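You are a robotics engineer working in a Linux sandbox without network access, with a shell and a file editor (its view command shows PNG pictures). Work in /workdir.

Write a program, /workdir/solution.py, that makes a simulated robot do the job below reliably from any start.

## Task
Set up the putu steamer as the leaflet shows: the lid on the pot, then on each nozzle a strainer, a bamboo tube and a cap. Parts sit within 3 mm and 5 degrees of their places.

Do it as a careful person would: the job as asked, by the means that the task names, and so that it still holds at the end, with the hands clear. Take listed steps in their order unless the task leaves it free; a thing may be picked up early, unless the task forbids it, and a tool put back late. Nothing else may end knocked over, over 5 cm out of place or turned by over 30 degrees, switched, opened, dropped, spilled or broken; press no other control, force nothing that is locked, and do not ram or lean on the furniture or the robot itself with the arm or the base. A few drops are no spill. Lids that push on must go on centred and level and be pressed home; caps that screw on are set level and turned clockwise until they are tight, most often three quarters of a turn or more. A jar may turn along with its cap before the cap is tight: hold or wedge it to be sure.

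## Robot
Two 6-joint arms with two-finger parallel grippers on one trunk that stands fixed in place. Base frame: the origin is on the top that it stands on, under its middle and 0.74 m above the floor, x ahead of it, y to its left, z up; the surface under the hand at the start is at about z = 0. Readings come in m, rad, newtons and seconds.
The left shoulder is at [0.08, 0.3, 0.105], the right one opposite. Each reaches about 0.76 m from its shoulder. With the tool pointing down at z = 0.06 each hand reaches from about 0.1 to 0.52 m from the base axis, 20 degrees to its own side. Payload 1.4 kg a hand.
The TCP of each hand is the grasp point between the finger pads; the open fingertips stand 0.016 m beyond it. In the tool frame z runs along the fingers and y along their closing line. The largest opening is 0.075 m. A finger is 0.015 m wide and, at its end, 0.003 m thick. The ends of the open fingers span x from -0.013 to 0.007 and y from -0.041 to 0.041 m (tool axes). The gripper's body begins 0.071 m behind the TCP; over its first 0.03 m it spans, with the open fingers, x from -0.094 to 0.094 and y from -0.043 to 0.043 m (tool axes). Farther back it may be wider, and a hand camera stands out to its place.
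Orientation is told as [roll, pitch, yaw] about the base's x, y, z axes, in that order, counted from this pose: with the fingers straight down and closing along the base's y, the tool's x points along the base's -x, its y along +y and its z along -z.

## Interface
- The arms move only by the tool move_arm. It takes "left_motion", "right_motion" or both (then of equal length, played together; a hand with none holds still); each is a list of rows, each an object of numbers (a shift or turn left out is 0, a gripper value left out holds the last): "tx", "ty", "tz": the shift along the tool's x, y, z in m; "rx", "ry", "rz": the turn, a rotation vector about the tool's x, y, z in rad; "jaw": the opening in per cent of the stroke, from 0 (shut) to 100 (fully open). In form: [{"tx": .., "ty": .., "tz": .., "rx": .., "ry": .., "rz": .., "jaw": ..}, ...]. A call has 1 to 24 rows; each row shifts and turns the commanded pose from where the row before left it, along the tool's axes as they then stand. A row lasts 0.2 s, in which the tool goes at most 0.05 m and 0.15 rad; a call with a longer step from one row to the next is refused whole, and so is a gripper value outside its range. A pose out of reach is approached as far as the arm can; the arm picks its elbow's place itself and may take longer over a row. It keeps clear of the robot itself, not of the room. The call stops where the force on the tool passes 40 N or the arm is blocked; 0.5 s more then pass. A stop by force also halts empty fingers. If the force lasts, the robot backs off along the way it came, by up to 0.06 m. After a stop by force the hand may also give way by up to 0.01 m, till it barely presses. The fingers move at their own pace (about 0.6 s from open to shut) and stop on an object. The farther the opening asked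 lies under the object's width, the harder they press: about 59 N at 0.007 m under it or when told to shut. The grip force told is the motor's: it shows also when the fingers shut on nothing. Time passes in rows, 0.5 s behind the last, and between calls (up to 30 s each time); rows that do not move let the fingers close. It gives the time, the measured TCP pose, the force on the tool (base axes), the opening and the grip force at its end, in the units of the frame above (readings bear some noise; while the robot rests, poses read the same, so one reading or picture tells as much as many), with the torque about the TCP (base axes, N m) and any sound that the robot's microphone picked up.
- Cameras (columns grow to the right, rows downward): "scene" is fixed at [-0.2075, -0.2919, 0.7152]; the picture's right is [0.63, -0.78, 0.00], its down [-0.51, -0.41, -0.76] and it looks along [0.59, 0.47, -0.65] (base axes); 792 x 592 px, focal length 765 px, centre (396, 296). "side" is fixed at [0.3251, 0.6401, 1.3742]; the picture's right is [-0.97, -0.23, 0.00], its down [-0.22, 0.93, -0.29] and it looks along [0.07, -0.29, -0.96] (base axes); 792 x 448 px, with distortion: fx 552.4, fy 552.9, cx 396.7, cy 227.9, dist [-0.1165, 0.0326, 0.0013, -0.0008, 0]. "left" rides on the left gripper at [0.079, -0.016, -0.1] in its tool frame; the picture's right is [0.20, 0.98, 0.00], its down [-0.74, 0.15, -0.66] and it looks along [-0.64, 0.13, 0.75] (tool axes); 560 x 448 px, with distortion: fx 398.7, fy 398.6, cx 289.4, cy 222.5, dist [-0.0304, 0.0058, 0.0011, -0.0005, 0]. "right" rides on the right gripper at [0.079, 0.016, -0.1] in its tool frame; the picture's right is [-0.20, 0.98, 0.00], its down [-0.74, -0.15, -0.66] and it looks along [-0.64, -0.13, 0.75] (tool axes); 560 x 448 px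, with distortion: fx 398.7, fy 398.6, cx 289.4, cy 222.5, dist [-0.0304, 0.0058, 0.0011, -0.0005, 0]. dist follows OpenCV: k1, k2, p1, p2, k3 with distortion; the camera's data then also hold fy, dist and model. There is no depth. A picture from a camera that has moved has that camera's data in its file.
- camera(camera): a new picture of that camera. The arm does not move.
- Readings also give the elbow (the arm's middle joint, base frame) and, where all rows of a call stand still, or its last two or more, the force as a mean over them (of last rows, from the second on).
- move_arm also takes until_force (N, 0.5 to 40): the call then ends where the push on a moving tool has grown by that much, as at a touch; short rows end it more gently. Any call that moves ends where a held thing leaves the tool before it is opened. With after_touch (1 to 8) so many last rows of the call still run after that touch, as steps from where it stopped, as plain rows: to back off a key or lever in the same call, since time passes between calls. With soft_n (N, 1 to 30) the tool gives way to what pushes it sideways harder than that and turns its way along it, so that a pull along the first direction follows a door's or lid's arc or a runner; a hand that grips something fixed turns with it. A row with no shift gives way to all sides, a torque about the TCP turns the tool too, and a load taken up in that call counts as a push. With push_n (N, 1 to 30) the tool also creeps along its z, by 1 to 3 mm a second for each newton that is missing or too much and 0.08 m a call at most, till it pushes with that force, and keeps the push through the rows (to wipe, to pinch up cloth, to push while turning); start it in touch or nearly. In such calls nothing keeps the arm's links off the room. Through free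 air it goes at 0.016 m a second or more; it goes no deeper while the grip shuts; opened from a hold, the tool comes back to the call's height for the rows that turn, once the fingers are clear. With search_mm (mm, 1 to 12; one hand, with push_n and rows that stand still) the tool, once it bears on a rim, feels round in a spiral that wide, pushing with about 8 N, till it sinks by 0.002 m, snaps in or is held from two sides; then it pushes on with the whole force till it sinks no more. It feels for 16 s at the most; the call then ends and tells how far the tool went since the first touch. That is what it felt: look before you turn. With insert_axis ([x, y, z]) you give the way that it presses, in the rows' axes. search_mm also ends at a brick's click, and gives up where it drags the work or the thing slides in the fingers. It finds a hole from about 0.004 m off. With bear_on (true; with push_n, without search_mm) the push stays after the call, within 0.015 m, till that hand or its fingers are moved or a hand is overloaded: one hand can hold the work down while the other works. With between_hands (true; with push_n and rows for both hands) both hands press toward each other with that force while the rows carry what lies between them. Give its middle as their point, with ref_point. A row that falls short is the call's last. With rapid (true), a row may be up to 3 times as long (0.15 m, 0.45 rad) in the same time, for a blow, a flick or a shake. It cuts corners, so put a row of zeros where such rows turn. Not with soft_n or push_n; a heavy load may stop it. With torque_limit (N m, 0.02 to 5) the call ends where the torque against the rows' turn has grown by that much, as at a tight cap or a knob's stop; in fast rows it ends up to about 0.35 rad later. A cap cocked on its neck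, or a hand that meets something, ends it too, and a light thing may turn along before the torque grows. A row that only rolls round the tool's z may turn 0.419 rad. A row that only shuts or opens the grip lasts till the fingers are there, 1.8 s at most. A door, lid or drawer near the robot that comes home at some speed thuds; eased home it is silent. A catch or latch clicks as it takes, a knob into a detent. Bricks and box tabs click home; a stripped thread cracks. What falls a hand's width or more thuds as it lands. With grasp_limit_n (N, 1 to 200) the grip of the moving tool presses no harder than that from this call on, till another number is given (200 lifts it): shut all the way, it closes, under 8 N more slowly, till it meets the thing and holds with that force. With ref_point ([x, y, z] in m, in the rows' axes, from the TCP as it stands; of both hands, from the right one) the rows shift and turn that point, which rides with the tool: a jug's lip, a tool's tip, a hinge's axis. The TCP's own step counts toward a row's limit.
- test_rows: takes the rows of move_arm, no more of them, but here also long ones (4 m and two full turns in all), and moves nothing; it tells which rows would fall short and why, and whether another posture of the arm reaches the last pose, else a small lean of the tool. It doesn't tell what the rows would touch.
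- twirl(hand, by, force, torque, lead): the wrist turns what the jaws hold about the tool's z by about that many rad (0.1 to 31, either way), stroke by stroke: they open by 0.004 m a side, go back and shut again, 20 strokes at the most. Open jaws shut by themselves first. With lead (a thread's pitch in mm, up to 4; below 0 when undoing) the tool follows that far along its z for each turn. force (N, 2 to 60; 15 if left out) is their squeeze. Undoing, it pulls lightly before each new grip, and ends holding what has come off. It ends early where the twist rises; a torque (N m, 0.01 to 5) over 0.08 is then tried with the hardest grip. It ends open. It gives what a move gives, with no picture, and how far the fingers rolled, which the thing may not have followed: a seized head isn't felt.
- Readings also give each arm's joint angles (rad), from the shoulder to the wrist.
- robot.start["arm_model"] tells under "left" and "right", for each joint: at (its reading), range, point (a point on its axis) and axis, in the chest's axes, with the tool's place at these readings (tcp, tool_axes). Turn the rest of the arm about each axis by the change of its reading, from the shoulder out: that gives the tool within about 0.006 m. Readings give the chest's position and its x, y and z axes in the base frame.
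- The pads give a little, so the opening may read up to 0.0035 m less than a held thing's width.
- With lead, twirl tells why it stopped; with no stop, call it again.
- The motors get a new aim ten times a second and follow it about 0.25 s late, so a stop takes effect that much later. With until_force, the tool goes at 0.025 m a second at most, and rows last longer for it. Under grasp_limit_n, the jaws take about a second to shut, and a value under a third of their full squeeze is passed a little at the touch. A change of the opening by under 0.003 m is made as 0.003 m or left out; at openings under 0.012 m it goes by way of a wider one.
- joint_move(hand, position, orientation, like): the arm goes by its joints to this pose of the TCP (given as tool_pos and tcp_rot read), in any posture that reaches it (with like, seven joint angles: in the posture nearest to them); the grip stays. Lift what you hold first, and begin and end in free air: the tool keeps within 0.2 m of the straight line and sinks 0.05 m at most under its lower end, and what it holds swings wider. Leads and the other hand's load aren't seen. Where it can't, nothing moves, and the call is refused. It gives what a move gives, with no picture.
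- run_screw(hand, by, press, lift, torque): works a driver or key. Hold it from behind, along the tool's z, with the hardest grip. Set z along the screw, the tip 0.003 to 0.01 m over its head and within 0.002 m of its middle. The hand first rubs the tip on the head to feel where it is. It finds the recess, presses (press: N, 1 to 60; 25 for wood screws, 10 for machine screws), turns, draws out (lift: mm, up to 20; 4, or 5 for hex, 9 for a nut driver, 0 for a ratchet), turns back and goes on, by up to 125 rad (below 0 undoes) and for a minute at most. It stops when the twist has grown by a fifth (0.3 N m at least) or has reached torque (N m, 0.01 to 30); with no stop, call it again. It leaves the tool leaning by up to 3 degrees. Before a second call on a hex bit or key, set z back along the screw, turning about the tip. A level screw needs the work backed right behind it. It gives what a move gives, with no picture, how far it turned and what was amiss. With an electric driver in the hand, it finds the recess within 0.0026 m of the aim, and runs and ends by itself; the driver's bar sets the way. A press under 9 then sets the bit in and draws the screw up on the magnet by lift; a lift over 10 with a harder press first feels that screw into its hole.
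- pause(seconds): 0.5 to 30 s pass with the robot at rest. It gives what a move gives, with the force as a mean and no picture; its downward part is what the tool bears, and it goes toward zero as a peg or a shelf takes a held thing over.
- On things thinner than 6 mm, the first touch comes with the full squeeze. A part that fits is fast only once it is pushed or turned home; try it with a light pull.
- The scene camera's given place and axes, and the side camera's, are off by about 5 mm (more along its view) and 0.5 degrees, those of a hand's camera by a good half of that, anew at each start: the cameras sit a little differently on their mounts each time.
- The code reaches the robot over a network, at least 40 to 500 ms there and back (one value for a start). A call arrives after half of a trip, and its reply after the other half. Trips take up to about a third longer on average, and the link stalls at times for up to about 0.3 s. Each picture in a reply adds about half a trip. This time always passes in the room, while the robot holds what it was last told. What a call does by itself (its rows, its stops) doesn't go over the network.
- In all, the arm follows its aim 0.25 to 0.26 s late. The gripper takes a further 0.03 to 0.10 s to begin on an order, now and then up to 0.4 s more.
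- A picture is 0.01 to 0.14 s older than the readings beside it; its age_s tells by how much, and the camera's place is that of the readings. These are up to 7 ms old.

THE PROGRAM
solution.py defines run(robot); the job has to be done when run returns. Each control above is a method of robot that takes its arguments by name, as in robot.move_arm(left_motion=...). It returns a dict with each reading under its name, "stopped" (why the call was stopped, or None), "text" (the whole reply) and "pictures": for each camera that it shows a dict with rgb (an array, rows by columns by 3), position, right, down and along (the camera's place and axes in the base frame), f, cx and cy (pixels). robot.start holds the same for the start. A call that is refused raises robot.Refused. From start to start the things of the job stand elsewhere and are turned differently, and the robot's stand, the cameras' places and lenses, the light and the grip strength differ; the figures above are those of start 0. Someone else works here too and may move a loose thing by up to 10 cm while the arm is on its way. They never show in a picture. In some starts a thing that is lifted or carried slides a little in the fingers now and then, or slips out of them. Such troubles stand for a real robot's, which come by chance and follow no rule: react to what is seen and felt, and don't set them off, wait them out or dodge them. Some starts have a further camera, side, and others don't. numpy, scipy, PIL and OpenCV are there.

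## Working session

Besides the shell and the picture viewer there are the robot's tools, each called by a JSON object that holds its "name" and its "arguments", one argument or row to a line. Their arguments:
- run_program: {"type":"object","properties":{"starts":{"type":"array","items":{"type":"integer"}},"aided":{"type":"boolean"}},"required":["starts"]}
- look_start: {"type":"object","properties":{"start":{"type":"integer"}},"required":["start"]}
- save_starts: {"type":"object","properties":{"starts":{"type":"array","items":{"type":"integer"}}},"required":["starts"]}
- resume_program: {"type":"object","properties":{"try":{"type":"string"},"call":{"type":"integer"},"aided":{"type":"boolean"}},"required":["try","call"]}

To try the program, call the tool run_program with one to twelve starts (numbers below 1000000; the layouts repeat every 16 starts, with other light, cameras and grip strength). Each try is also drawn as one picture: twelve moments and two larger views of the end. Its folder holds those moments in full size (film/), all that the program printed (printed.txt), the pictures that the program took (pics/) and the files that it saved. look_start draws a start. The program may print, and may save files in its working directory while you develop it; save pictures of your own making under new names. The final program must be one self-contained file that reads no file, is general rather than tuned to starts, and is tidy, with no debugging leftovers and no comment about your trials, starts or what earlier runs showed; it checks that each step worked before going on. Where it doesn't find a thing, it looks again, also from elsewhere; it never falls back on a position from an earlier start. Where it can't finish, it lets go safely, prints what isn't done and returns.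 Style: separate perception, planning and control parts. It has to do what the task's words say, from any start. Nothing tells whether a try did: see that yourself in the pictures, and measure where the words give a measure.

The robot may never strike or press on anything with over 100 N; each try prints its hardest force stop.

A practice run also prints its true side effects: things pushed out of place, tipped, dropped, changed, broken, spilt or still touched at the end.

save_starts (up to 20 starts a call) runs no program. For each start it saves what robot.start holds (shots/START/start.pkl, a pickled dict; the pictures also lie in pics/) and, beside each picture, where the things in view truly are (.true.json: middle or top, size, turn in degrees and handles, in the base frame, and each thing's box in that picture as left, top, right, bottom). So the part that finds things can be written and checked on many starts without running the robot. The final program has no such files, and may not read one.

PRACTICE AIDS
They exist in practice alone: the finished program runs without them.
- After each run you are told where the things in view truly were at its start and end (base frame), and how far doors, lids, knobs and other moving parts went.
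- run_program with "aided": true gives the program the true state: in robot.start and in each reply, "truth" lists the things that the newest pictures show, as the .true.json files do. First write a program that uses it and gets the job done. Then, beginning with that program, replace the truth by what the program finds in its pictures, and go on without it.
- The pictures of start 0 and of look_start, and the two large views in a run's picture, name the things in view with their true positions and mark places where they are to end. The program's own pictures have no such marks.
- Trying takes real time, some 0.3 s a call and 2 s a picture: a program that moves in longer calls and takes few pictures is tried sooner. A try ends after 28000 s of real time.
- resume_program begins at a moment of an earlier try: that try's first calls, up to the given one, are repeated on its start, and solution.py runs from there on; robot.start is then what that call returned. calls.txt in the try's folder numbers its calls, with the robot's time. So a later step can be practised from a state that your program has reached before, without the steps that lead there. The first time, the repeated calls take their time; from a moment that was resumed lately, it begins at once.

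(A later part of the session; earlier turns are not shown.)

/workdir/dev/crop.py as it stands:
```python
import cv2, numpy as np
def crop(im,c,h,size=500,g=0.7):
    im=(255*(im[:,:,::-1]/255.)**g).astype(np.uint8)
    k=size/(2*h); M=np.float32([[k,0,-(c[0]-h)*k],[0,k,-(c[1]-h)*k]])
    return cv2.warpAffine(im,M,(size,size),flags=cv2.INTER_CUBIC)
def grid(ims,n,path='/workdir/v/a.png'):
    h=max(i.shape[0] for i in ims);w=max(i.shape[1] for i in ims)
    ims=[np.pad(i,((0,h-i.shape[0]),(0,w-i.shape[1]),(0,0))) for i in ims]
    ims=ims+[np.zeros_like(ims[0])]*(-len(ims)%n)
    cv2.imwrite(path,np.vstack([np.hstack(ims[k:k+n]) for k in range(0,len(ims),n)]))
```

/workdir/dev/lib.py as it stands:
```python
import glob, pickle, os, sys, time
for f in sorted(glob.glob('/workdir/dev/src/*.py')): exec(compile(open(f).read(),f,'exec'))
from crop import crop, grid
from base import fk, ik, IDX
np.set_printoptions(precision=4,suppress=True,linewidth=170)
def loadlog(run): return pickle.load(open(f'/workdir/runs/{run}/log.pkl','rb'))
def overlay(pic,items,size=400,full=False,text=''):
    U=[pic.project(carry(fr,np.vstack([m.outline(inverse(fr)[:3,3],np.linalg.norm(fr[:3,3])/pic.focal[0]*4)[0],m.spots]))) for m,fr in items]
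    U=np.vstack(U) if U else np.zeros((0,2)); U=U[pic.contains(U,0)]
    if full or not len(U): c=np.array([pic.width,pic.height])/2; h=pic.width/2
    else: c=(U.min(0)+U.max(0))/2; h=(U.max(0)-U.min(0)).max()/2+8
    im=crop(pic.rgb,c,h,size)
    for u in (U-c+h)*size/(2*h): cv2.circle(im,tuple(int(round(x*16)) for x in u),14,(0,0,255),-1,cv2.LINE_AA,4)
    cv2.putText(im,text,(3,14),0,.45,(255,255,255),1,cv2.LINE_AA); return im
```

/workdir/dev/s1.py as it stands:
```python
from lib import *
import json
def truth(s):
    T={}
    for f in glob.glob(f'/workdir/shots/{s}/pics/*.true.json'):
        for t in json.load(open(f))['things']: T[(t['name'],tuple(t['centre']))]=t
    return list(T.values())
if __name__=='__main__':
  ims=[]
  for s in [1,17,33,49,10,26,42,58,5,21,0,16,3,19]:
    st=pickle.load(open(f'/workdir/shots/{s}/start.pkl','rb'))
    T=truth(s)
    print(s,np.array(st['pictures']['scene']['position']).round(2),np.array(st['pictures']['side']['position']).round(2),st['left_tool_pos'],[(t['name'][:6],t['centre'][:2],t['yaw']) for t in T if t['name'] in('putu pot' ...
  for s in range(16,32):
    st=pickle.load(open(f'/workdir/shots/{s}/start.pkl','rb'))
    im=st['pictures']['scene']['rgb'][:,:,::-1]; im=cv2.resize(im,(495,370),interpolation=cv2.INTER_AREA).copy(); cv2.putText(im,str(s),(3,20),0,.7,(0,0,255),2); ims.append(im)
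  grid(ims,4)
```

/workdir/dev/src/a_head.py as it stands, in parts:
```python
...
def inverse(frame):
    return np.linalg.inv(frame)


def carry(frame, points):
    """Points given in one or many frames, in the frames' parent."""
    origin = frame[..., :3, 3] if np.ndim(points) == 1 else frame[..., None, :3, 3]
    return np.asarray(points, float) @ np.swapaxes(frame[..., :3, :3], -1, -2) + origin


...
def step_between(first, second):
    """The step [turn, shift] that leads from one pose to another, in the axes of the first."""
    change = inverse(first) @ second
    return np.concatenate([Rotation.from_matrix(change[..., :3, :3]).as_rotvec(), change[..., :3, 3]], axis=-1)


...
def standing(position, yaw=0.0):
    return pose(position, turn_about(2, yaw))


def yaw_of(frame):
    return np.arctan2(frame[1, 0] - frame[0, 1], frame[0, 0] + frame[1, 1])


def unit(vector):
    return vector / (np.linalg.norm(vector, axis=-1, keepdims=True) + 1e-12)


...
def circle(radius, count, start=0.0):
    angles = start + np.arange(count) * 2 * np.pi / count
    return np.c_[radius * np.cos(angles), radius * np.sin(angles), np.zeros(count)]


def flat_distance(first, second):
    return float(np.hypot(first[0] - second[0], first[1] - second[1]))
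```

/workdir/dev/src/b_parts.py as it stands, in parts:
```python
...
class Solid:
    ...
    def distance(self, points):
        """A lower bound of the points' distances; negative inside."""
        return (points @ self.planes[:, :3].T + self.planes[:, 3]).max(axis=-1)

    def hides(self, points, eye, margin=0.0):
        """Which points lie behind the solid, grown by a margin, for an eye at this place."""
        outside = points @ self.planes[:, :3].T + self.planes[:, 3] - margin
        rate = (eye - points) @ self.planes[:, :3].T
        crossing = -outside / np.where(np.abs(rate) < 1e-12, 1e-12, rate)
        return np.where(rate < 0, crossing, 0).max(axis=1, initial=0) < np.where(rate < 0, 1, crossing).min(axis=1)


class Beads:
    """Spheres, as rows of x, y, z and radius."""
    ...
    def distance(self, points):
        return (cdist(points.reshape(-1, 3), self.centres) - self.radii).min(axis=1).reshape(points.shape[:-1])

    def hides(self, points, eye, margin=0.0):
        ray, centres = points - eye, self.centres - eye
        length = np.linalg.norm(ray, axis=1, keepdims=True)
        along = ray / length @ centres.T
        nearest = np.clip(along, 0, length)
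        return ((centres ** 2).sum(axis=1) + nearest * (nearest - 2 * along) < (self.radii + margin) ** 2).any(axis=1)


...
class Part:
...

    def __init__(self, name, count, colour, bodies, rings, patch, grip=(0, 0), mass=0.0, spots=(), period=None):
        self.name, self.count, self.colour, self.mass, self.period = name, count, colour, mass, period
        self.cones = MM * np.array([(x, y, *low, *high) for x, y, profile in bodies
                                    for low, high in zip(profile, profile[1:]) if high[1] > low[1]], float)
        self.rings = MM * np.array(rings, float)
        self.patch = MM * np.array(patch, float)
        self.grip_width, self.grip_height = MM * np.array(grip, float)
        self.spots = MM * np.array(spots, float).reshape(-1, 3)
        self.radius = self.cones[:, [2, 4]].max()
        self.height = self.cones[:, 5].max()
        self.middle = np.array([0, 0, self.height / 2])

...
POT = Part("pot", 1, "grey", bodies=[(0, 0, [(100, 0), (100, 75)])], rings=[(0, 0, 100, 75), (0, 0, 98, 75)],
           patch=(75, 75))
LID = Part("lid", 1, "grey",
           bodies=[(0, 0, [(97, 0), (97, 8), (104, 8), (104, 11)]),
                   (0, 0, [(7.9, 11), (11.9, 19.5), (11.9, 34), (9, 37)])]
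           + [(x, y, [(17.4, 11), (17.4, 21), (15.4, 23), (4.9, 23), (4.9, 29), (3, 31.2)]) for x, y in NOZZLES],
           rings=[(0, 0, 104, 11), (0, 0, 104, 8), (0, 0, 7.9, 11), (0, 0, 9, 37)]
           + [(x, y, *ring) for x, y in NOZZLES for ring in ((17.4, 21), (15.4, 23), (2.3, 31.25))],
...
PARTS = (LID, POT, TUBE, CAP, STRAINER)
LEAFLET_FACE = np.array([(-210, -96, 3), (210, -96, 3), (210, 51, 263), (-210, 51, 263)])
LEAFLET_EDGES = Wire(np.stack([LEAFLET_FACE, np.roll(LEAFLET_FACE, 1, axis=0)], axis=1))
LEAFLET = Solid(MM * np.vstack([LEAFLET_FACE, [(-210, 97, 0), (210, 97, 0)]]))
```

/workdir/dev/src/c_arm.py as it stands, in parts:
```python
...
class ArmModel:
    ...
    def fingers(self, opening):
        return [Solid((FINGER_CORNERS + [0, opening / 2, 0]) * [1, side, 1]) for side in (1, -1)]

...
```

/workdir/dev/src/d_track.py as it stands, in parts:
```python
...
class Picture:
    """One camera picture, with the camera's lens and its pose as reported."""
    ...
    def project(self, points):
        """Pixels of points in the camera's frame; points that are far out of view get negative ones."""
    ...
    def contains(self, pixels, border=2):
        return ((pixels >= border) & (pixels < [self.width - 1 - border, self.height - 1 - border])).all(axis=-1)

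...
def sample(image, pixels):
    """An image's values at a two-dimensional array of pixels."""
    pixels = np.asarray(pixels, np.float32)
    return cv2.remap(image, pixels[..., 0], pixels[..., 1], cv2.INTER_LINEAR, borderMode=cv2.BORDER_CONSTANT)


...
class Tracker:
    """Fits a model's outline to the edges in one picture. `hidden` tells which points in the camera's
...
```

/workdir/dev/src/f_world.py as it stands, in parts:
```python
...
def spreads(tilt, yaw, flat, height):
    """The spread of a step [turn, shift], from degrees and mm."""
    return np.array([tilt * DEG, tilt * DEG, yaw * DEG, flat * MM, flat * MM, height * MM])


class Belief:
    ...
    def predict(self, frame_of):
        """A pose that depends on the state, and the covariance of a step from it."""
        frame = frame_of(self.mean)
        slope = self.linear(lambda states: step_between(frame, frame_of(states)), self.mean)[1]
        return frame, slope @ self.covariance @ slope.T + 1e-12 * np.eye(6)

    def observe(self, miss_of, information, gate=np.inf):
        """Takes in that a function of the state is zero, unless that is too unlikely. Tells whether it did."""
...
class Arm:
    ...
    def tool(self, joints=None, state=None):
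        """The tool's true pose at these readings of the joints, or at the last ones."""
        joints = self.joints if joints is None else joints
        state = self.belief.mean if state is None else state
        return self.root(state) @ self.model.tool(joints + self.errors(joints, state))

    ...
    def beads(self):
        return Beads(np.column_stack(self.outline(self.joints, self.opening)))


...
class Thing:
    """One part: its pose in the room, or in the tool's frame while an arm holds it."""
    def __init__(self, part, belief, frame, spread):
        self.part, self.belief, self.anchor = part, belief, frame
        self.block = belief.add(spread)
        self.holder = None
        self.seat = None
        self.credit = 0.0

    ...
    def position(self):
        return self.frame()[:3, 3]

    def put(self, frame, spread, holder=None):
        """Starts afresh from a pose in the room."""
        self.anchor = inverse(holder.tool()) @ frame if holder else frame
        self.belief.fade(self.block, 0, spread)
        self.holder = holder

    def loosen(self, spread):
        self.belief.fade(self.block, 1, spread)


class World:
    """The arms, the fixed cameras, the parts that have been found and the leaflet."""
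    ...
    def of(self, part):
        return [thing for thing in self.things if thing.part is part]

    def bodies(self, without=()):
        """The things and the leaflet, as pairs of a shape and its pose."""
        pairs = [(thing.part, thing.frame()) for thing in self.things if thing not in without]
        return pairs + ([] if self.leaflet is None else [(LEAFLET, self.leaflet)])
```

```bash
cd /workdir/dev; cat > src/g_view.py <<'E'


# ======================================================================================================
# Perception: finding and following the things in a picture
# ======================================================================================================

COLOURS = {  # log(red / green) and log(blue / green), counted from those of the table top
    "table": ((0.02, 0), (-0.15, -0.05)),
    "grey": ((0.31, 0.03), (0.37, -0.12), (0.47, -0.02)),
    "bamboo": ((0.36, -0.55), (0.37, -0.75), (0.4, -1.0), (0.3, -1.3)),
    "brass": ((0.54, -0.68), (0.58, -0.95), (0.6, -1.25)),
    "wood": ((0.66, -0.22), (0.75, -0.36), (0.87, -0.62))}
LIKENESS = {"bamboo": {"brass": 0.5}, "brass": {"bamboo": 0.5}}
GROUND = np.stack(np.meshgrid(np.arange(-0.1, 0.95, 4 * MM), np.arange(-0.6, 0.85, 4 * MM), [0.0]), -1).reshape(-1, 3)
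GROUND = GROUND[np.hypot(GROUND[:, 0] - 0.06, np.abs(GROUND[:, 1]) - 0.3) < 0.85]


class Palette:
    """Sorts one camera's pixels by colour, taking the table top as the measure of its colour cast."""

    def __init__(self):
        self.table = np.array([-0.34, -0.07])

    def sort(self, picture):
        levels = np.log(picture.smooth + 4)
        hues = levels[..., ::2] - levels[..., 1:2]
        some = hues[::4, ::4].reshape(-1, 2)
        for reach in (0.2, 0.12, 0.08):
            alike = some[(np.abs(some - self.table) < reach).all(axis=1) & (some[:, 0] < -0.16)]
            if len(alike) > 0.06 * len(some):
                self.table = np.median(alike, axis=0)
        hues = hues - self.table.astype(np.float32)
        gaps = [np.minimum.reduce([(hues[..., 0] - a) ** 2 + (hues[..., 1] - b) ** 2 for a, b in shades])
                for shades in COLOURS.values()]
        return np.argmin(gaps, axis=0)


def patch_points(part, frames, eye):
    """Points that an eye sees inside and just outside the coloured patch of a part at these poses."""
    angles = DEG * np.array([0, 35, 65, 82, 90, 98, 115, 145, 180, -145, -115, -98, -90, -82, -65, -35])
    rise = np.clip(0.5 - 2 * np.cos(angles), 0, 1)
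    low, high = part.patch
    local = carry(inverse(frames), eye)
    facing = frames @ standing([0, 0, 0], np.arctan2(local[..., 1], local[..., 0]))

    def ring(radius, share):
        heights = (low + high) / 2 + share * (rise - 0.5) * (high - low)
        return carry(facing, np.c_[radius * np.cos(angles), radius * np.sin(angles), heights])

    inside = np.concatenate([ring(0.8 * part.radius, 0.95), ring(0.4 * part.radius, 0.5)], axis=-2)
    return inside, ring(1.05 * part.radius + 5 * MM, 1)


class View:
    """One picture set in the world, which it updates."""

    def __init__(self, world, name, picture, palette):
        self.world, self.name, self.picture = world, name, picture
        self.arm = world.arms.get(name)
        self.classes = palette.sort(picture)
        self.fits = {}
        self.robot = [(Beads(STAND_BEADS), np.eye(4), 8 * MM)]
        for arm in world.arms.values():
            if arm is not self.arm:
                self.robot.append((arm.beads(), np.eye(4), 12 * MM))

    def camera(self, state=None):
        return self.world.camera(self.name, state)

    def covers(self, without=()):
        """All that may be in the way of the camera: shapes, their poses and their margins."""
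        covers = self.robot + [(shape, frame, 1.5 * MM if isinstance(shape, Part) else 10 * MM)
                               for shape, frame in self.world.bodies(without)]
        if self.arm:
            shapes = self.arm.model.fingers(self.arm.opening) + [PALM]
            covers += [(shape, self.arm.tool(), 1 * MM) for shape in shapes]
        return covers

    def hider(self, without=(), around=None, reach=0.0):
        """A test for which points in the camera's frame are covered; it is quicker near a given place."""
        camera = self.camera()
        covers = [(shape, inverse(frame) @ camera, margin) for shape, frame, margin in self.covers(without)]
        if around is not None:
            covers = [(shape, lens, margin) for shape, lens, margin in covers
                      if shape.hides(carry(lens, around[None]), lens[:3, 3], margin + reach)[0]]

        def hidden(points):
            near = points.reshape(-1, 3) - 4 * MM * unit(points.reshape(-1, 3))
            found = np.zeros(len(near), bool)
            for shape, lens, margin in covers:
                found |= shape.hides(carry(lens, near), lens[:3, 3], margin)
            return found.reshape(points.shape[:-1])
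        return hidden

    def shows(self, colour, points):
        """How like a colour the pixels of some points in the camera's frame are, from 0 to 1."""
        alike = {colour: 1.0, **LIKENESS.get(colour, {})}
        pixels = np.rint(self.picture.project(points)).astype(int)
        rows, columns = pixels[..., 1].clip(0, self.picture.height - 1), pixels[..., 0].clip(0, self.picture.width - 1)
        return np.array([alike.get(name, 0.0) for name in COLOURS])[self.classes[rows, columns]]

    def share(self, colour, points, hidden=None):
        """For each group of points, the share that is in view and the share of these that shows a colour."""
        seen = self.picture.contains(self.picture.project(points))
        if hidden:
            seen = seen & ~hidden(points)
        return seen.mean(axis=-1), (seen * self.shows(colour, points)).sum(axis=-1) / (seen.sum(axis=-1) + 0.1)

    # --- following known things ---

    def expect(self, thing):
        return self.world.belief.predict(lambda states: inverse(self.camera(states)) @ thing.frame(states))

    def follow(self, thing):
        """Looks for a thing where it should be. Tells whether it is "seen", "gone" or "unsure"."""
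        part = thing.part
        expected, doubt = self.expect(thing)
        middle = carry(expected, part.middle)
        scatter = 3 * np.sqrt(np.linalg.eigvalsh(doubt[3:, 3:])[-1])
        if middle[2] < 0.02 or not self.picture.contains(self.picture.project(middle), -150):
            return "unsure"
        twins = [np.linalg.norm(other.position - thing.position) for other in self.world.of(part) if other is not thing]
        if thing.confirmed and scatter > 0.6 * min(twins, default=1.0):
            return "unsure"
        hidden = self.hider([thing], middle, np.hypot(part.radius, part.height / 2) + scatter)
        fit = Tracker(self.picture, part, hidden).fit(expected, doubt)
        self.last = fit
        in_view, coloured = self.share(part.colour, patch_points(part, fit.frame, np.zeros(3))[0], hidden)
        if fit.support > 0.45 and fit.count >= 20 and in_view > 0.25 and coloured > 0.55 and self.take(thing, fit):
            return "seen"
        in_view, coloured = self.share(part.colour, patch_points(part, expected, np.zeros(3))[0], hidden)
        return "gone" if in_view > 0.5 and coloured < 0.15 and scatter < 1.2 * part.radius else "unsure"

    def take(self, thing, fit):
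        """Lets a fit correct the thing's pose, and with it the camera's."""
        def miss(states):
            return step_between(fit.frame, inverse(self.camera(states)) @ thing.frame(states))

        if not self.world.belief.observe(miss, fit.information / (1 + fit.count / 150), gate=40):
            return False
        self.fits[thing] = fit
        return True

    # --- finding new things ---

    def candidates(self, part, level):
        """Places at a height where the picture shows a patch of the part's colour and outline, the best first."""
        camera = self.camera()
        lens = inverse(camera)
        feet = GROUND[::1 if part.radius < 0.05 else 3] + [0, 0, level]
        tops = carry(lens, feet + [0, 0, part.patch.mean()])
        steep = camera[2, 3] - level - part.patch.mean() > 0.3 * np.linalg.norm(tops, axis=1)
        feet = feet[steep & self.picture.contains(self.picture.project(tops)) & (self.shows(part.colour, tops) > 0)]
        inside, outside = patch_points(part, lens @ standing(feet), np.zeros(3))
        rough = self.share(part.colour, inside)[1] - 0.6 * self.share(part.colour, outside)[1]
        order = [index for index in np.argsort(-rough)[:600] if rough[index] > 0.42]
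        feet, inside, outside = feet[order], inside[order], outside[order]
        hidden = self.hider([thing for thing in self.world.things if thing not in self.fits and not thing.holder])
        in_view, coloured = self.share(part.colour, inside, hidden)
        around, spilt = self.share(part.colour, outside, hidden)
        ground = self.share("table" if level == 0 else "grey", outside, hidden)[1]
        scores = (coloured - spilt + 0.1 * in_view) * (in_view > 0.6) * (around > 0.5) * (ground > 0.35)
        found = []
        for index in np.argsort(-scores):
            if scores[index] > 0.62 and all(flat_distance(feet[index], foot) > 1.6 * part.radius for foot in found):
                found.append(feet[index])
        return found[:part.count + 2]

    def discover(self, part, level=0.0):
        """Adds the things of a kind that the picture shows upright at a height and that aren't known yet."""
        world = self.world
        for foot in self.candidates(part, level):
            slack = 2 + 8 * np.linalg.norm(foot - self.camera()[:3, 3]) + 40 * part.radius
            thing = Thing(part, world.belief, standing(foot), spreads(0.1, 28 if part.period else 0.01, slack, 0.3))
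            scatter = 3 * np.sqrt(np.linalg.eigvalsh(self.expect(thing)[1][3:, 3:])[-1])
            rivals = [other for other in world.things if not other.holder and other.part is part
                      and np.linalg.norm(other.position - foot) < part.radius + scatter]
            if any(other in self.fits or other.seat for other in rivals):
                continue
            thing.loosen(spreads(0, 0, 1e-3, 0))
            others = world.things
            world.things = [other for other in others if other in self.fits or other.holder]
            seen = self.follow(thing) == "seen"
            world.things = [other for other in others if other not in rivals] + [thing] if seen else others
E
sed -i 's/        self.credit = 0.0/        self.confirmed = False/' src/f_world.py
cat > t3.py <<'E'
from lib import *
from s1 import truth
NAME={'putu pot':POT,'nozzle lid':LID,'brass strainer':STRAINER,'bamboo tube':TUBE,'wooden cap':CAP}
def one(s,cams,show=False):
    st=pickle.load(open(f'/workdir/shots/{s}/start.pkl','rb')); T=truth(s); out=[]; ims=[]
    for c in cams:
        w=World(st); t=[t for t in T if 'leaf' in t['name']][0]; w.leaflet=standing([*t['centre'][:2],0],t['yaw']*DEG)
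        t0=time.time(); v=View(w,c,Picture(st['pictures'][c]),Palette())
        for p in PARTS: v.discover(p)
        good=bad=0; info=[]
        for th in w.things:
            d=min([flat_distance(th.position,t['centre']) for t in T if NAME.get(t['name']) is th.part]+[9]); f=v.fits[th]
            if d<.03: good+=1
            else: bad+=1; info.append((th.part.name,th.position.round(2),round(f.support,2)))
            S.setdefault(th.part.name,[]).append(f.support)
        out.append(f'{c} {good} bad {info} {time.time()-t0:.1f}s')
        if show: ims.append(overlay(v.picture,[(th.part,inverse(v.camera())@th.frame()) for th in w.things],640,True,f'{s} {c}'))
    print(s,*out); return ims
S={}
if __name__=='__main__':
    ims=[]
    for s in map(int,sys.argv[1:]): ims+=one(s,('scene','side'),True)
    grid(ims[:6],3); print({k:np.percentile(v,[0,10,50]).round(2) for k,v in S.items()})
E
python t3.py 0 5 12 1 2 3 4 6 7 8 9 10 11 13 14 15 23 24 26 30
```

```text
0 scene 10 bad [] 1.6s side 9 bad [('pot', array([0.6 , 0.32, 0.  ]), 0.97)] 1.2s
5 scene 4 bad [('lid', array([ 0.44,  0.25, -0.  ]), 0.49), ('pot', array([ 0.4 , -0.17,  0.  ]), 0.64)] 1.2s side 6 bad [('pot', array([0.62, 0.01, 0.  ]), 0.49), ('tube', array([ 0.5 ,  0.13, -0.  ]), 0.79), ('cap', array([ 0.2, -0.1, -0. ]), 0.86)] 0.7s
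12 scene 11 bad [] 2.2s side 10 bad [('lid', array([0.43, 0.27, 0.  ]), 0.52)] 1.2s
1 scene 11 bad [('lid', array([0.35, 0.21, 0.  ]), 0.5)] 1.8s side 10 bad [('pot', array([ 0.73, -0.05, -0.  ]), 0.95)] 1.1s
2 scene 4 bad [('lid', array([0.45, 0.22, 0.  ]), 0.54)] 1.5s side 8 bad [('pot', array([ 0.65,  0.38, -0.  ]), 0.95)] 1.1s
3 scene 11 bad [('pot', array([ 0.68,  0.47, -0.  ]), 0.93), ('pot', array([0.7 , 0.12, 0.  ]), 0.52)] 1.6s side 8 bad [('pot', array([ 0.66,  0.43, -0.  ]), 0.96)] 1.0s
4 scene 7 bad [('lid', array([0.4 , 0.37, 0.  ]), 0.52), ('pot', array([ 0.61,  0.33, -0.  ]), 0.85)] 1.5s side 8 bad [('pot', array([ 0.63,  0.39, -0.  ]), 0.96)] 0.9s
6 scene 6 bad [('lid', array([0.39, 0.34, 0.  ]), 0.55)] 1.6s side 10 bad [('lid', array([0.34, 0.32, 0.  ]), 0.53), ('pot', array([ 0.67,  0.39, -0.  ]), 1.0)] 1.0s
7 scene 9 bad [('lid', array([0.4 , 0.35, 0.  ]), 0.59), ('pot', array([ 0.64,  0.33, -0.  ]), 0.93)] 1.4s side 10 bad [('pot', array([ 0.66,  0.38, -0.  ]), 0.96)] 0.9s
8 scene 9 bad [('pot', array([ 0.59,  0.28, -0.  ]), 0.9)] 1.4s side 8 bad [] 1.0s
9 scene 11 bad [] 1.6s side 11 bad [('lid', array([0.3 , 0.24, 0.  ]), 0.45), ('pot', array([ 0.65,  0.33, -0.  ]), 0.95)] 1.2s
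10 scene 6 bad [('lid', array([ 0.42, -0.01,  0.  ]), 0.45), ('strainer', array([ 0.6 ,  0.13, -0.  ]), 0.98)] 1.7s side 11 bad [('lid', array([ 0.39, -0.01,  0.  ]), 0.52)] 1.1s
11 scene 8 bad [] 1.8s side 9 bad [('lid', array([ 0.34,  0.13, -0.  ]), 0.48), ('pot', array([ 0.57, -0.03,  0.  ]), 0.56)] 1.1s
13 scene 11 bad [] 1.8s side 8 bad [('lid', array([0.39, 0.16, 0.  ]), 0.5), ('pot', array([ 0.55,  0.36, -0.  ]), 1.0)] 1.2s
14 scene 7 bad [] 1.5s side 8 bad [('lid', array([0.39, 0.17, 0.  ]), 0.52), ('pot', array([ 0.7 ,  0.35, -0.  ]), 0.98)] 1.3s
15 scene 11 bad [('lid', array([0.26, 0.32, 0.  ]), 0.49)] 2.7s side 8 bad [('pot', array([ 0.64,  0.44, -0.  ]), 0.95)] 1.2s
23 scene 8 bad [('lid', array([ 0.69,  0.41, -0.  ]), 0.64), ('pot', array([0.62, 0.41, 0.  ]), 0.93), ('pot', array([ 0.58, -0.01,  0.  ]), 0.52)] 1.3s side 7 bad [('pot', array([ 0.68,  0.36, -0.  ]), 0.98)] 0.9s
24 scene 11 bad [('lid', array([0.34, 0.23, 0.  ]), 0.7)] 1.7s side 0 bad [('pot', array([ 0.5 , -0.14,  0.  ]), 0.67), ('tube', array([0.03, 0.08, 0.  ]), 0.73), ('cap', array([ 0.22, -0.03, -0.  ]), 0.58), ('cap', array([ 0.37, -0.06,  0.  ]), 0.58), ('cap', array([0.39, 0.05, 0.  ]), 0.75)] 0.8s
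26 scene 11 bad [] 2.0s side 11 bad [('pot', array([ 0.65, -0.04, -0.  ]), 0.97)] 1.0s
30 scene 8 bad [('lid', array([0.44, 0.18, 0.  ]), 0.49)] 1.6s side 11 bad [('pot', array([ 0.69,  0.36, -0.  ]), 0.95)] 1.1s
{'lid': array([0.45, 0.49, 0.7 ]), 'pot': array([0.49, 0.67, 0.84]), 'tube': array([0.55, 0.68, 0.76]), 'cap': array([0.47, 0.59, 0.71]), 'strainer': array([0.76, 0.85, 0.93])}
```

View /workdir/v/a.png

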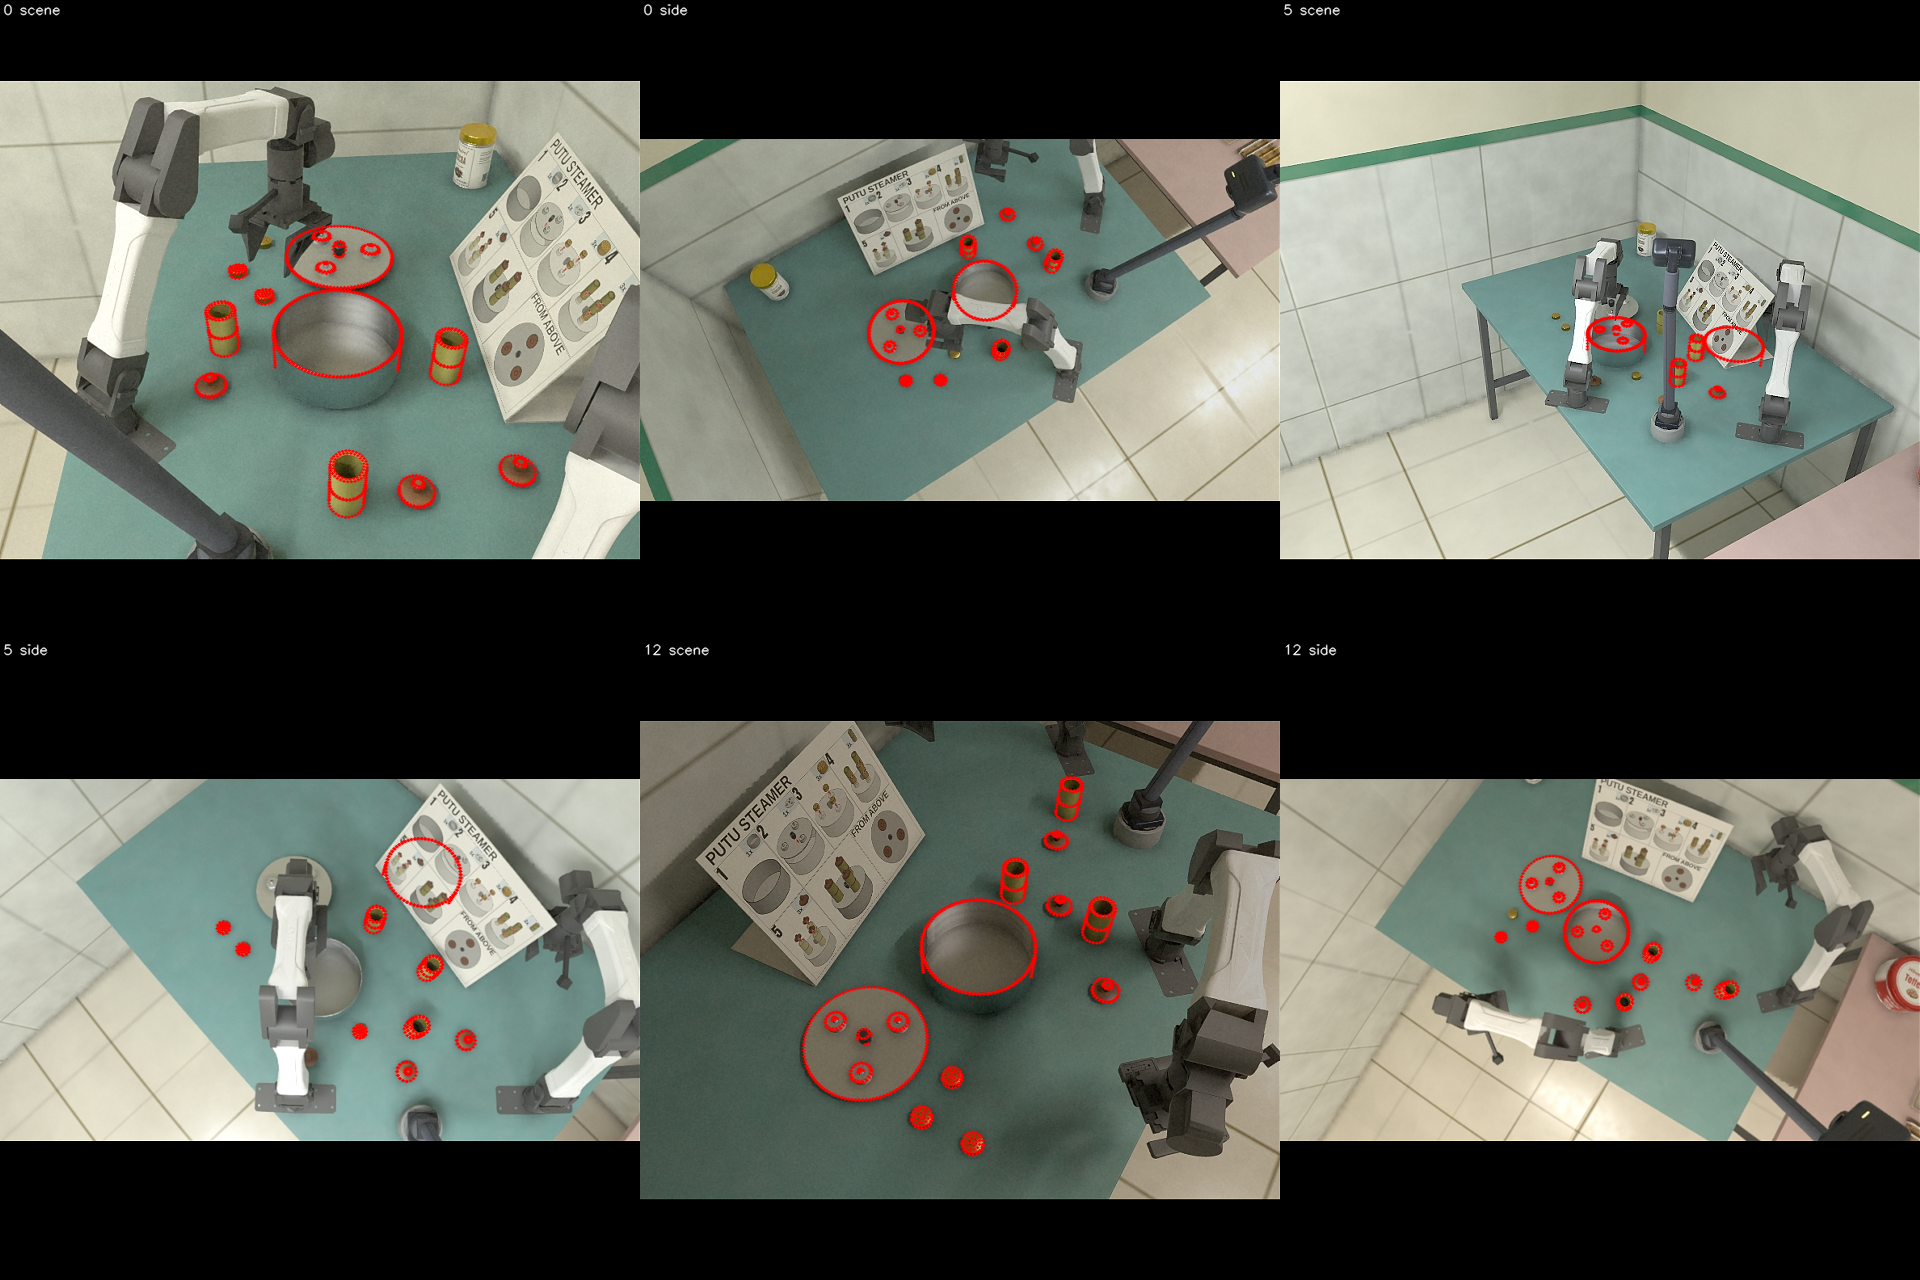

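```bash
cd /workdir/dev; python - <<'E'
s=open('src/g_view.py').read()
a=s.index('    # --- following known things ---')
s=s[:a]+'''    def brightness(self, points):
        return sample(self.picture.smooth[..., 1], self.picture.project(points).reshape(-1, points.shape[-2], 2))

    # --- following known things ---

    def expect(self, thing):
        """A thing's pose in the camera's frame, its covariance, and how far off it may be at the most."""
        expected, doubt = self.world.belief.predict(lambda states: inverse(self.camera(states)) @ thing.frame(states))
        return expected, doubt, 3 * np.sqrt(np.linalg.eigvalsh(doubt[3:, 3:])[-1])

    def match(self, part, expected, doubt, hidden):
        """A part's fit near a pose, if edges and colour bear it out."""
        fit = self.last = Tracker(self.picture, part, hidden).fit(expected, doubt)
        in_view, coloured = self.share(part.colour, patch_points(part, fit.frame, np.zeros(3))[0], hidden)
        return fit if fit.support > part.support and fit.count >= 20 and in_view > 0.25 and coloured > 0.55 else None

    def follow(self, thing):
        """Looks for a thing where it should be. Tells whether it is "seen", "gone" or "unsure"."""
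        part = thing.part
        expected, doubt, scatter = self.expect(thing)
        middle = carry(expected, part.middle)
        twins = [np.linalg.norm(other.position - thing.position) for other in self.world.of(part) if other is not thing]
        if (middle[2] < 0.02 or not self.picture.contains(self.picture.project(middle), -150)
                or scatter > max(0.7 * min(twins, default=1.0), part.radius)):
            return "unsure"
        hidden = self.hider([thing], middle, np.hypot(part.radius, part.height / 2) + scatter)
        fit = self.match(part, expected, doubt, hidden)
        if fit and self.take(thing, fit):
            return "seen"
        in_view, coloured = self.share(part.colour, patch_points(part, expected, np.zeros(3))[0], hidden)
        return "gone" if in_view > 0.5 and coloured < 0.15 and scatter < 1.2 * part.radius else "unsure"

    def take(self, thing, fit):
        """Lets a fit correct the thing's pose and the camera's, once a hand's camera has seen the thing."""
        def miss(states):
            return step_between(fit.frame, inverse(self.camera(states)) @ thing.frame(states))

        if self.arm or thing.confirmed:
            if not self.world.belief.observe(miss, fit.information / (1 + fit.count / 150), gate=40):
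                return False
            thing.confirmed = True
        self.fits[thing] = fit
        return True

    # --- finding new things ---

    def candidates(self, part, level, unseen):
        """Places at a height where the picture shows a patch of the part's colour and outline, the best first."""
        camera = self.camera()
        lens = inverse(camera)
        feet = GROUND[::1 if part.radius < 0.05 else 3] + [0, 0, level]
        tops = carry(lens, feet + [0, 0, part.patch.mean()])
        steep = camera[2, 3] - level - part.patch.mean() > 0.3 * np.linalg.norm(tops, axis=1)
        feet = feet[steep & self.picture.contains(self.picture.project(tops)) & (self.shows(part.colour, tops) > 0)]
        if self.world.leaflet is not None:
            feet = feet[LEAFLET.distance(carry(inverse(self.world.leaflet), feet + part.middle)) > 0.5 * part.radius]
        inside, outside = patch_points(part, lens @ standing(feet), np.zeros(3))
        rough = self.share(part.colour, inside)[1] - 0.6 * self.share(part.colour, outside)[1]
        order = [index for index in np.argsort(-rough)[:600] if rough[index] > 0.42]
        feet, inside, outside = feet[order], inside[order], outside[order]
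        hidden = self.hider(unseen)
        in_view, coloured = self.share(part.colour, inside, hidden)
        around, spilt = self.share(part.colour, outside, hidden)
        ground = self.share("table" if level == 0 else "grey", outside, hidden)[1]
        scores = (coloured - spilt + 0.1 * in_view) * (in_view > 0.6) * (around > 0.5) * (ground > 0.35)
        found = []
        for index in np.argsort(-scores):
            if scores[index] > 0.62 and all(flat_distance(feet[index], foot) > 1.6 * part.radius for foot in found):
                found.append(feet[index])
        return found[:part.count + 2]

    def knob_agrees(self, part, frame, hidden):
        """Tells the lid from the pot: the middle of the disc is in view, and dark on the lid alone."""
        if part not in (LID, POT):
            return True
        middle = carry(frame, np.vstack([circle(radius, 12) for radius in (0.008, 0.016, 0.024)]) + [0, 0, part.patch[1]])
        plate = self.brightness(carry(frame, circle(0.04, 24) + [0, 0, part.patch[1]]))
        dark = self.dark = self.brightness(middle).min() / np.median(plate)
        return self.share("grey", middle, hidden)[0] > 0.9 and (dark < 0.6) == (part is LID)

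    def discover(self, part, level=0.0):
        """Adds the things of a kind that the picture shows upright at a height and that aren't known yet."""
        world = self.world
        unseen = [thing for thing in world.things if thing not in self.fits and not thing.holder and not thing.seat]
        for foot in self.candidates(part, level, unseen):
            slack = 3 + 5 * np.linalg.norm(foot - self.camera()[:3, 3]) + 40 * part.radius
            thing = Thing(part, world.belief, standing(foot), spreads(0.1, 28 if part.period else 0.01, slack, 0.3))
            expected, doubt, scatter = self.expect(thing)
            rivals = [other for other in world.things if not other.holder and other.part is part
                      and np.linalg.norm(other.position - foot) < part.radius + scatter / 2]
            hidden = self.hider(unseen, carry(expected, part.middle), np.hypot(part.radius, part.height / 2) + scatter)
            fit = all(other in unseen for other in rivals) and self.match(part, expected, doubt, hidden)
            if fit and self.knob_agrees(part, fit.frame, hidden):
                yaw = yaw_of(self.camera() @ fit.frame)
                thing.put(standing(foot, yaw), spreads(0.1, 5 if part.period else 0.01, 2 * slack, 0.3))
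                if self.take(thing, fit):
                    world.things = [other for other in world.things if other not in rivals] + [thing]

    # --- the leaflet ---

    def leaflet_scores(self, frames):
        """How well the leaflet's face at these poses covers print, with the table top before it."""
        corners = MM * LEAFLET_FACE
        shares = np.array(list(itertools.product(np.linspace(0.03, 0.97, 7), (0.04, 0.35, 0.65, 0.95))))
        face = corners[0] + shares @ [corners[1] - corners[0], corners[3] - corners[0]]
        front = np.linspace(corners[0], corners[1], 9) + [0, -0.02, 0]
        frames = inverse(self.camera()) @ frames
        face, front = carry(frames, face), carry(frames, front)
        in_view, bare = self.share("table", face)
        edges = cv2.blur(np.minimum(np.linalg.norm(self.picture.directions, axis=2), 0.3), (9, 9)) / 0.3
        printed = sample(edges, self.picture.project(face)).sum(axis=1) / (in_view * face.shape[1] + 6)
        facing = carry(inverse(frames), np.zeros(3)) @ np.cross(corners[1] - corners[0], corners[3] - corners[0]) > 0
        return (printed - 2 * bare + 0.5 * self.share("table", front)[1]) * facing * (in_view > 0.3)

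    def find_leaflet(self):
        """The leaflet's pose and how well the picture bears it out; it stands facing the work."""
        places = np.array(list(itertools.product(np.arange(0.2, 0.95, 0.025), np.arange(-0.7, 0.8, 0.025), [0])))
        inward = np.arctan2(0.15 - places[:, 1], 0.3 - places[:, 0]) + np.pi / 2
        frames = standing(places, inward + np.arange(-60, 61, 10)[:, None] * DEG).reshape(-1, 4, 4)
        frames = frames[np.argsort(-self.leaflet_scores(frames))[:40]]
        for size in (1.0, 0.5):
            steps = size * np.array(list(itertools.product((-0.02, 0, 0.02), (-0.012, 0, 0.012), (-0.08, 0, 0.08))))
            frames = (frames[:, None] @ standing(steps * [1, 1, 0], steps[:, 2])).reshape(-1, 4, 4)
            frames = frames[np.argsort(-self.leaflet_scores(frames))[:40]]
        best, lens = Fit(np.eye(4)), inverse(self.camera())
        doubt = np.diag(np.square([0.7 * DEG, 0.7 * DEG, 2.5 * DEG, 25 * MM, 12 * MM, 6 * MM]))
        tracker = Tracker(self.picture, LEAFLET_EDGES, self.hider(with_leaflet=False))
        for frame in frames[::13]:
            fit = tracker.fit(lens @ frame, doubt)
            best = fit if fit.merit > best.merit else best
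        found = self.camera() @ best.frame
        return standing(found[:3, 3] * [1, 1, 0], yaw_of(found)), best.merit
'''
s=s.replace('''    def covers(self, without=()):''','''    def covers(self, without):''')
s=s.replace("self.hider(with_leaflet=False)","self.hider([LEAFLET])")
open('src/g_view.py','w').write(s)
s=open('src/f_world.py').read()
s=s.replace("([] if self.leaflet is None else","([] if self.leaflet is None or LEAFLET in without else")
open('src/f_world.py','w').write(s)
s=open('src/b_parts.py').read()
s=s.replace("grip=(0, 0), mass=0.0, spots=(), period=None):","grip=(0, 0), mass=0.0, spots=(), period=None,\n                 support=0.45):")
s=s.replace("        self.cones = MM","        self.support = support\n        self.cones = MM")
s=s.replace("patch=(75, 75))","patch=(75, 75), support=0.6)")
open('src/b_parts.py','w').write(s)
s=open('t3.py').read()
s=s.replace("""        for p in PARTS: v.discover(p)""","""        L,m=v.find_leaflet(); e=step_between(w.leaflet,L); lf=f'leaf {m:.2f} {e[2]/DEG:.0f} {e[3]*1e3:.0f} {e[4]*1e3:.0f}'
        for p in PARTS: v.discover(p)""").replace("{time.time()-t0:.1f}s'","{lf} {time.time()-t0:.1f}s |'")
open('t3.py','w').write(s)
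E
python t3.py $(seq 0 31)
```

```text
0 scene 9 bad [] leaf 0.80 -0 -5 -11 2.0s | side 8 bad [] leaf 0.83 -0 -1 -5 1.1s |
1 scene 9 bad [('pot', array([0.44, 0.18, 0.  ]), 0.75), ('cap', array([0.1 , 0.09, 0.  ]), 0.77)] leaf 0.75 0 -19 -3 2.1s | side 10 bad [] leaf 0.77 0 -7 6 1.5s |
2 scene 8 bad [] leaf 0.79 0 -11 15 1.8s | side 6 bad [] leaf 0.83 -0 -3 -1 1.5s |
3 scene 11 bad [] leaf 0.84 0 -6 6 2.3s | side 8 bad [] leaf 0.83 0 -8 -5 1.6s |
4 scene 9 bad [('lid', array([0.38, 0.38, 0.  ]), 0.52)] leaf 0.76 -0 4 -2 2.8s | side 8 bad [] leaf 0.83 0 -2 3 1.3s |
5 scene 3 bad [] leaf 0.74 -1 33 -10 1.5s | side 8 bad [] leaf 0.84 -1 -3 -7 1.7s |
6 scene 8 bad [] leaf 0.84 -1 -10 5 2.2s | side 10 bad [] leaf 0.84 -0 6 -1 1.8s |
7 scene 8 bad [] leaf 0.82 0 -4 -9 2.3s | side 10 bad [] leaf 0.84 -0 6 -6 1.7s |
8 scene 7 bad [] leaf 0.83 -1 -8 -2 2.2s | side 8 bad [] leaf 0.83 -0 -6 1 1.9s |
9 scene 10 bad [('lid', array([0.63, 0.34, 0.  ]), 0.81)] leaf 0.84 -0 17 -19 1.9s | side 11 bad [] leaf 0.84 -0 -5 6 1.7s |
10 scene 11 bad [] leaf 0.37 -1 8 -2 1.9s | side 11 bad [] leaf 0.73 -0 -0 -5 2.0s |
11 scene 7 bad [('lid', array([0.4 , 0.17, 0.  ]), 0.5)] leaf 0.73 0 8 -2 2.2s | side 9 bad [] leaf 0.80 -0 -7 -0 1.1s |
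12 scene 11 bad [] leaf 0.83 -0 -0 -7 1.9s | side 8 bad [] leaf 0.83 -0 3 -0 1.2s |
13 scene 11 bad [] leaf 0.84 1 -3 -5 1.6s | side 8 bad [] leaf 0.83 0 -0 -6 1.1s |
14 scene 7 bad [] leaf 0.27 -14 450 28 1.3s | side 7 bad [] leaf 0.83 0 -7 -2 1.1s |
15 scene 11 bad [] leaf 0.79 -2 18 -0 2.0s | side 8 bad [] leaf 0.83 -0 -2 -2 1.1s |
16 scene 8 bad [] leaf 0.84 -0 -11 -4 1.7s | side 6 bad [] leaf 0.83 -0 1 -4 1.3s |
17 scene 9 bad [] leaf 0.76 0 10 -1 2.7s | side 10 bad [] leaf 0.75 0 10 2 1.4s |
18 scene 9 bad [] leaf 0.82 -1 9 4 2.0s | side 8 bad [] leaf 0.83 -0 -1 -0 1.1s |
19 scene 11 bad [] leaf 0.84 0 8 -17 1.9s | side 6 bad [] leaf 0.82 0 8 3 1.4s |
20 scene 9 bad [('lid', array([0.67, 0.37, 0.  ]), 0.61)] leaf 0.84 -0 2 12 2.0s | side 6 bad [] leaf 0.83 -0 -7 -8 1.1s |
21 scene 11 bad [] leaf 0.82 -0 6 -4 2.7s | side 11 bad [] leaf 0.82 -0 -2 3 1.6s |
22 scene 11 bad [] leaf 0.84 0 -11 8 2.4s | side 10 bad [] leaf 0.84 -1 3 2 1.3s |
23 scene 8 bad [('lid', array([0.71, 0.42, 0.  ]), 0.63)] leaf 0.81 -0 -8 -21 1.3s | side 7 bad [] leaf 0.83 -0 1 -11 1.2s |
24 scene 9 bad [] leaf 0.82 -1 -5 -3 2.3s | side 5 bad [] leaf 0.76 -1 19 -4 1.1s |
25 scene 11 bad [] leaf 0.84 -0 -6 -5 1.6s | side 11 bad [] leaf 0.81 -0 -6 -5 1.1s |
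26 scene 11 bad [] leaf 0.58 0 -16 -5 2.1s | side 11 bad [] leaf 0.76 -0 7 -1 1.6s |
27 scene 5 bad [] leaf 0.00 50 418 -866 1.4s | side 8 bad [] leaf 0.81 -0 -1 -7 1.1s |
28 scene 7 bad [] leaf 0.84 -1 15 -7 1.3s | side 11 bad [] leaf 0.77 -0 5 0 1.4s |
29 scene 11 bad [] leaf 0.84 1 -6 -0 1.6s | side 11 bad [] leaf 0.83 0 -0 -1 1.4s |
30 scene 8 bad [] leaf 0.66 -0 15 -12 1.5s | side 10 bad [] leaf 0.82 -0 -5 -5 1.3s |
31 scene 10 bad [] leaf 0.84 0 -9 -11 2.5s | side 8 bad [] leaf 0.82 -1 -5 1 1.2s |
{'lid': array([0.5 , 0.64, 0.75]), 'pot': array([0.72, 0.75, 0.81]), 'tube': array([0.48, 0.67, 0.79]), 'cap': array([0.48, 0.61, 0.74]), 'strainer': array([0.69, 0.85, 0.93])}
```

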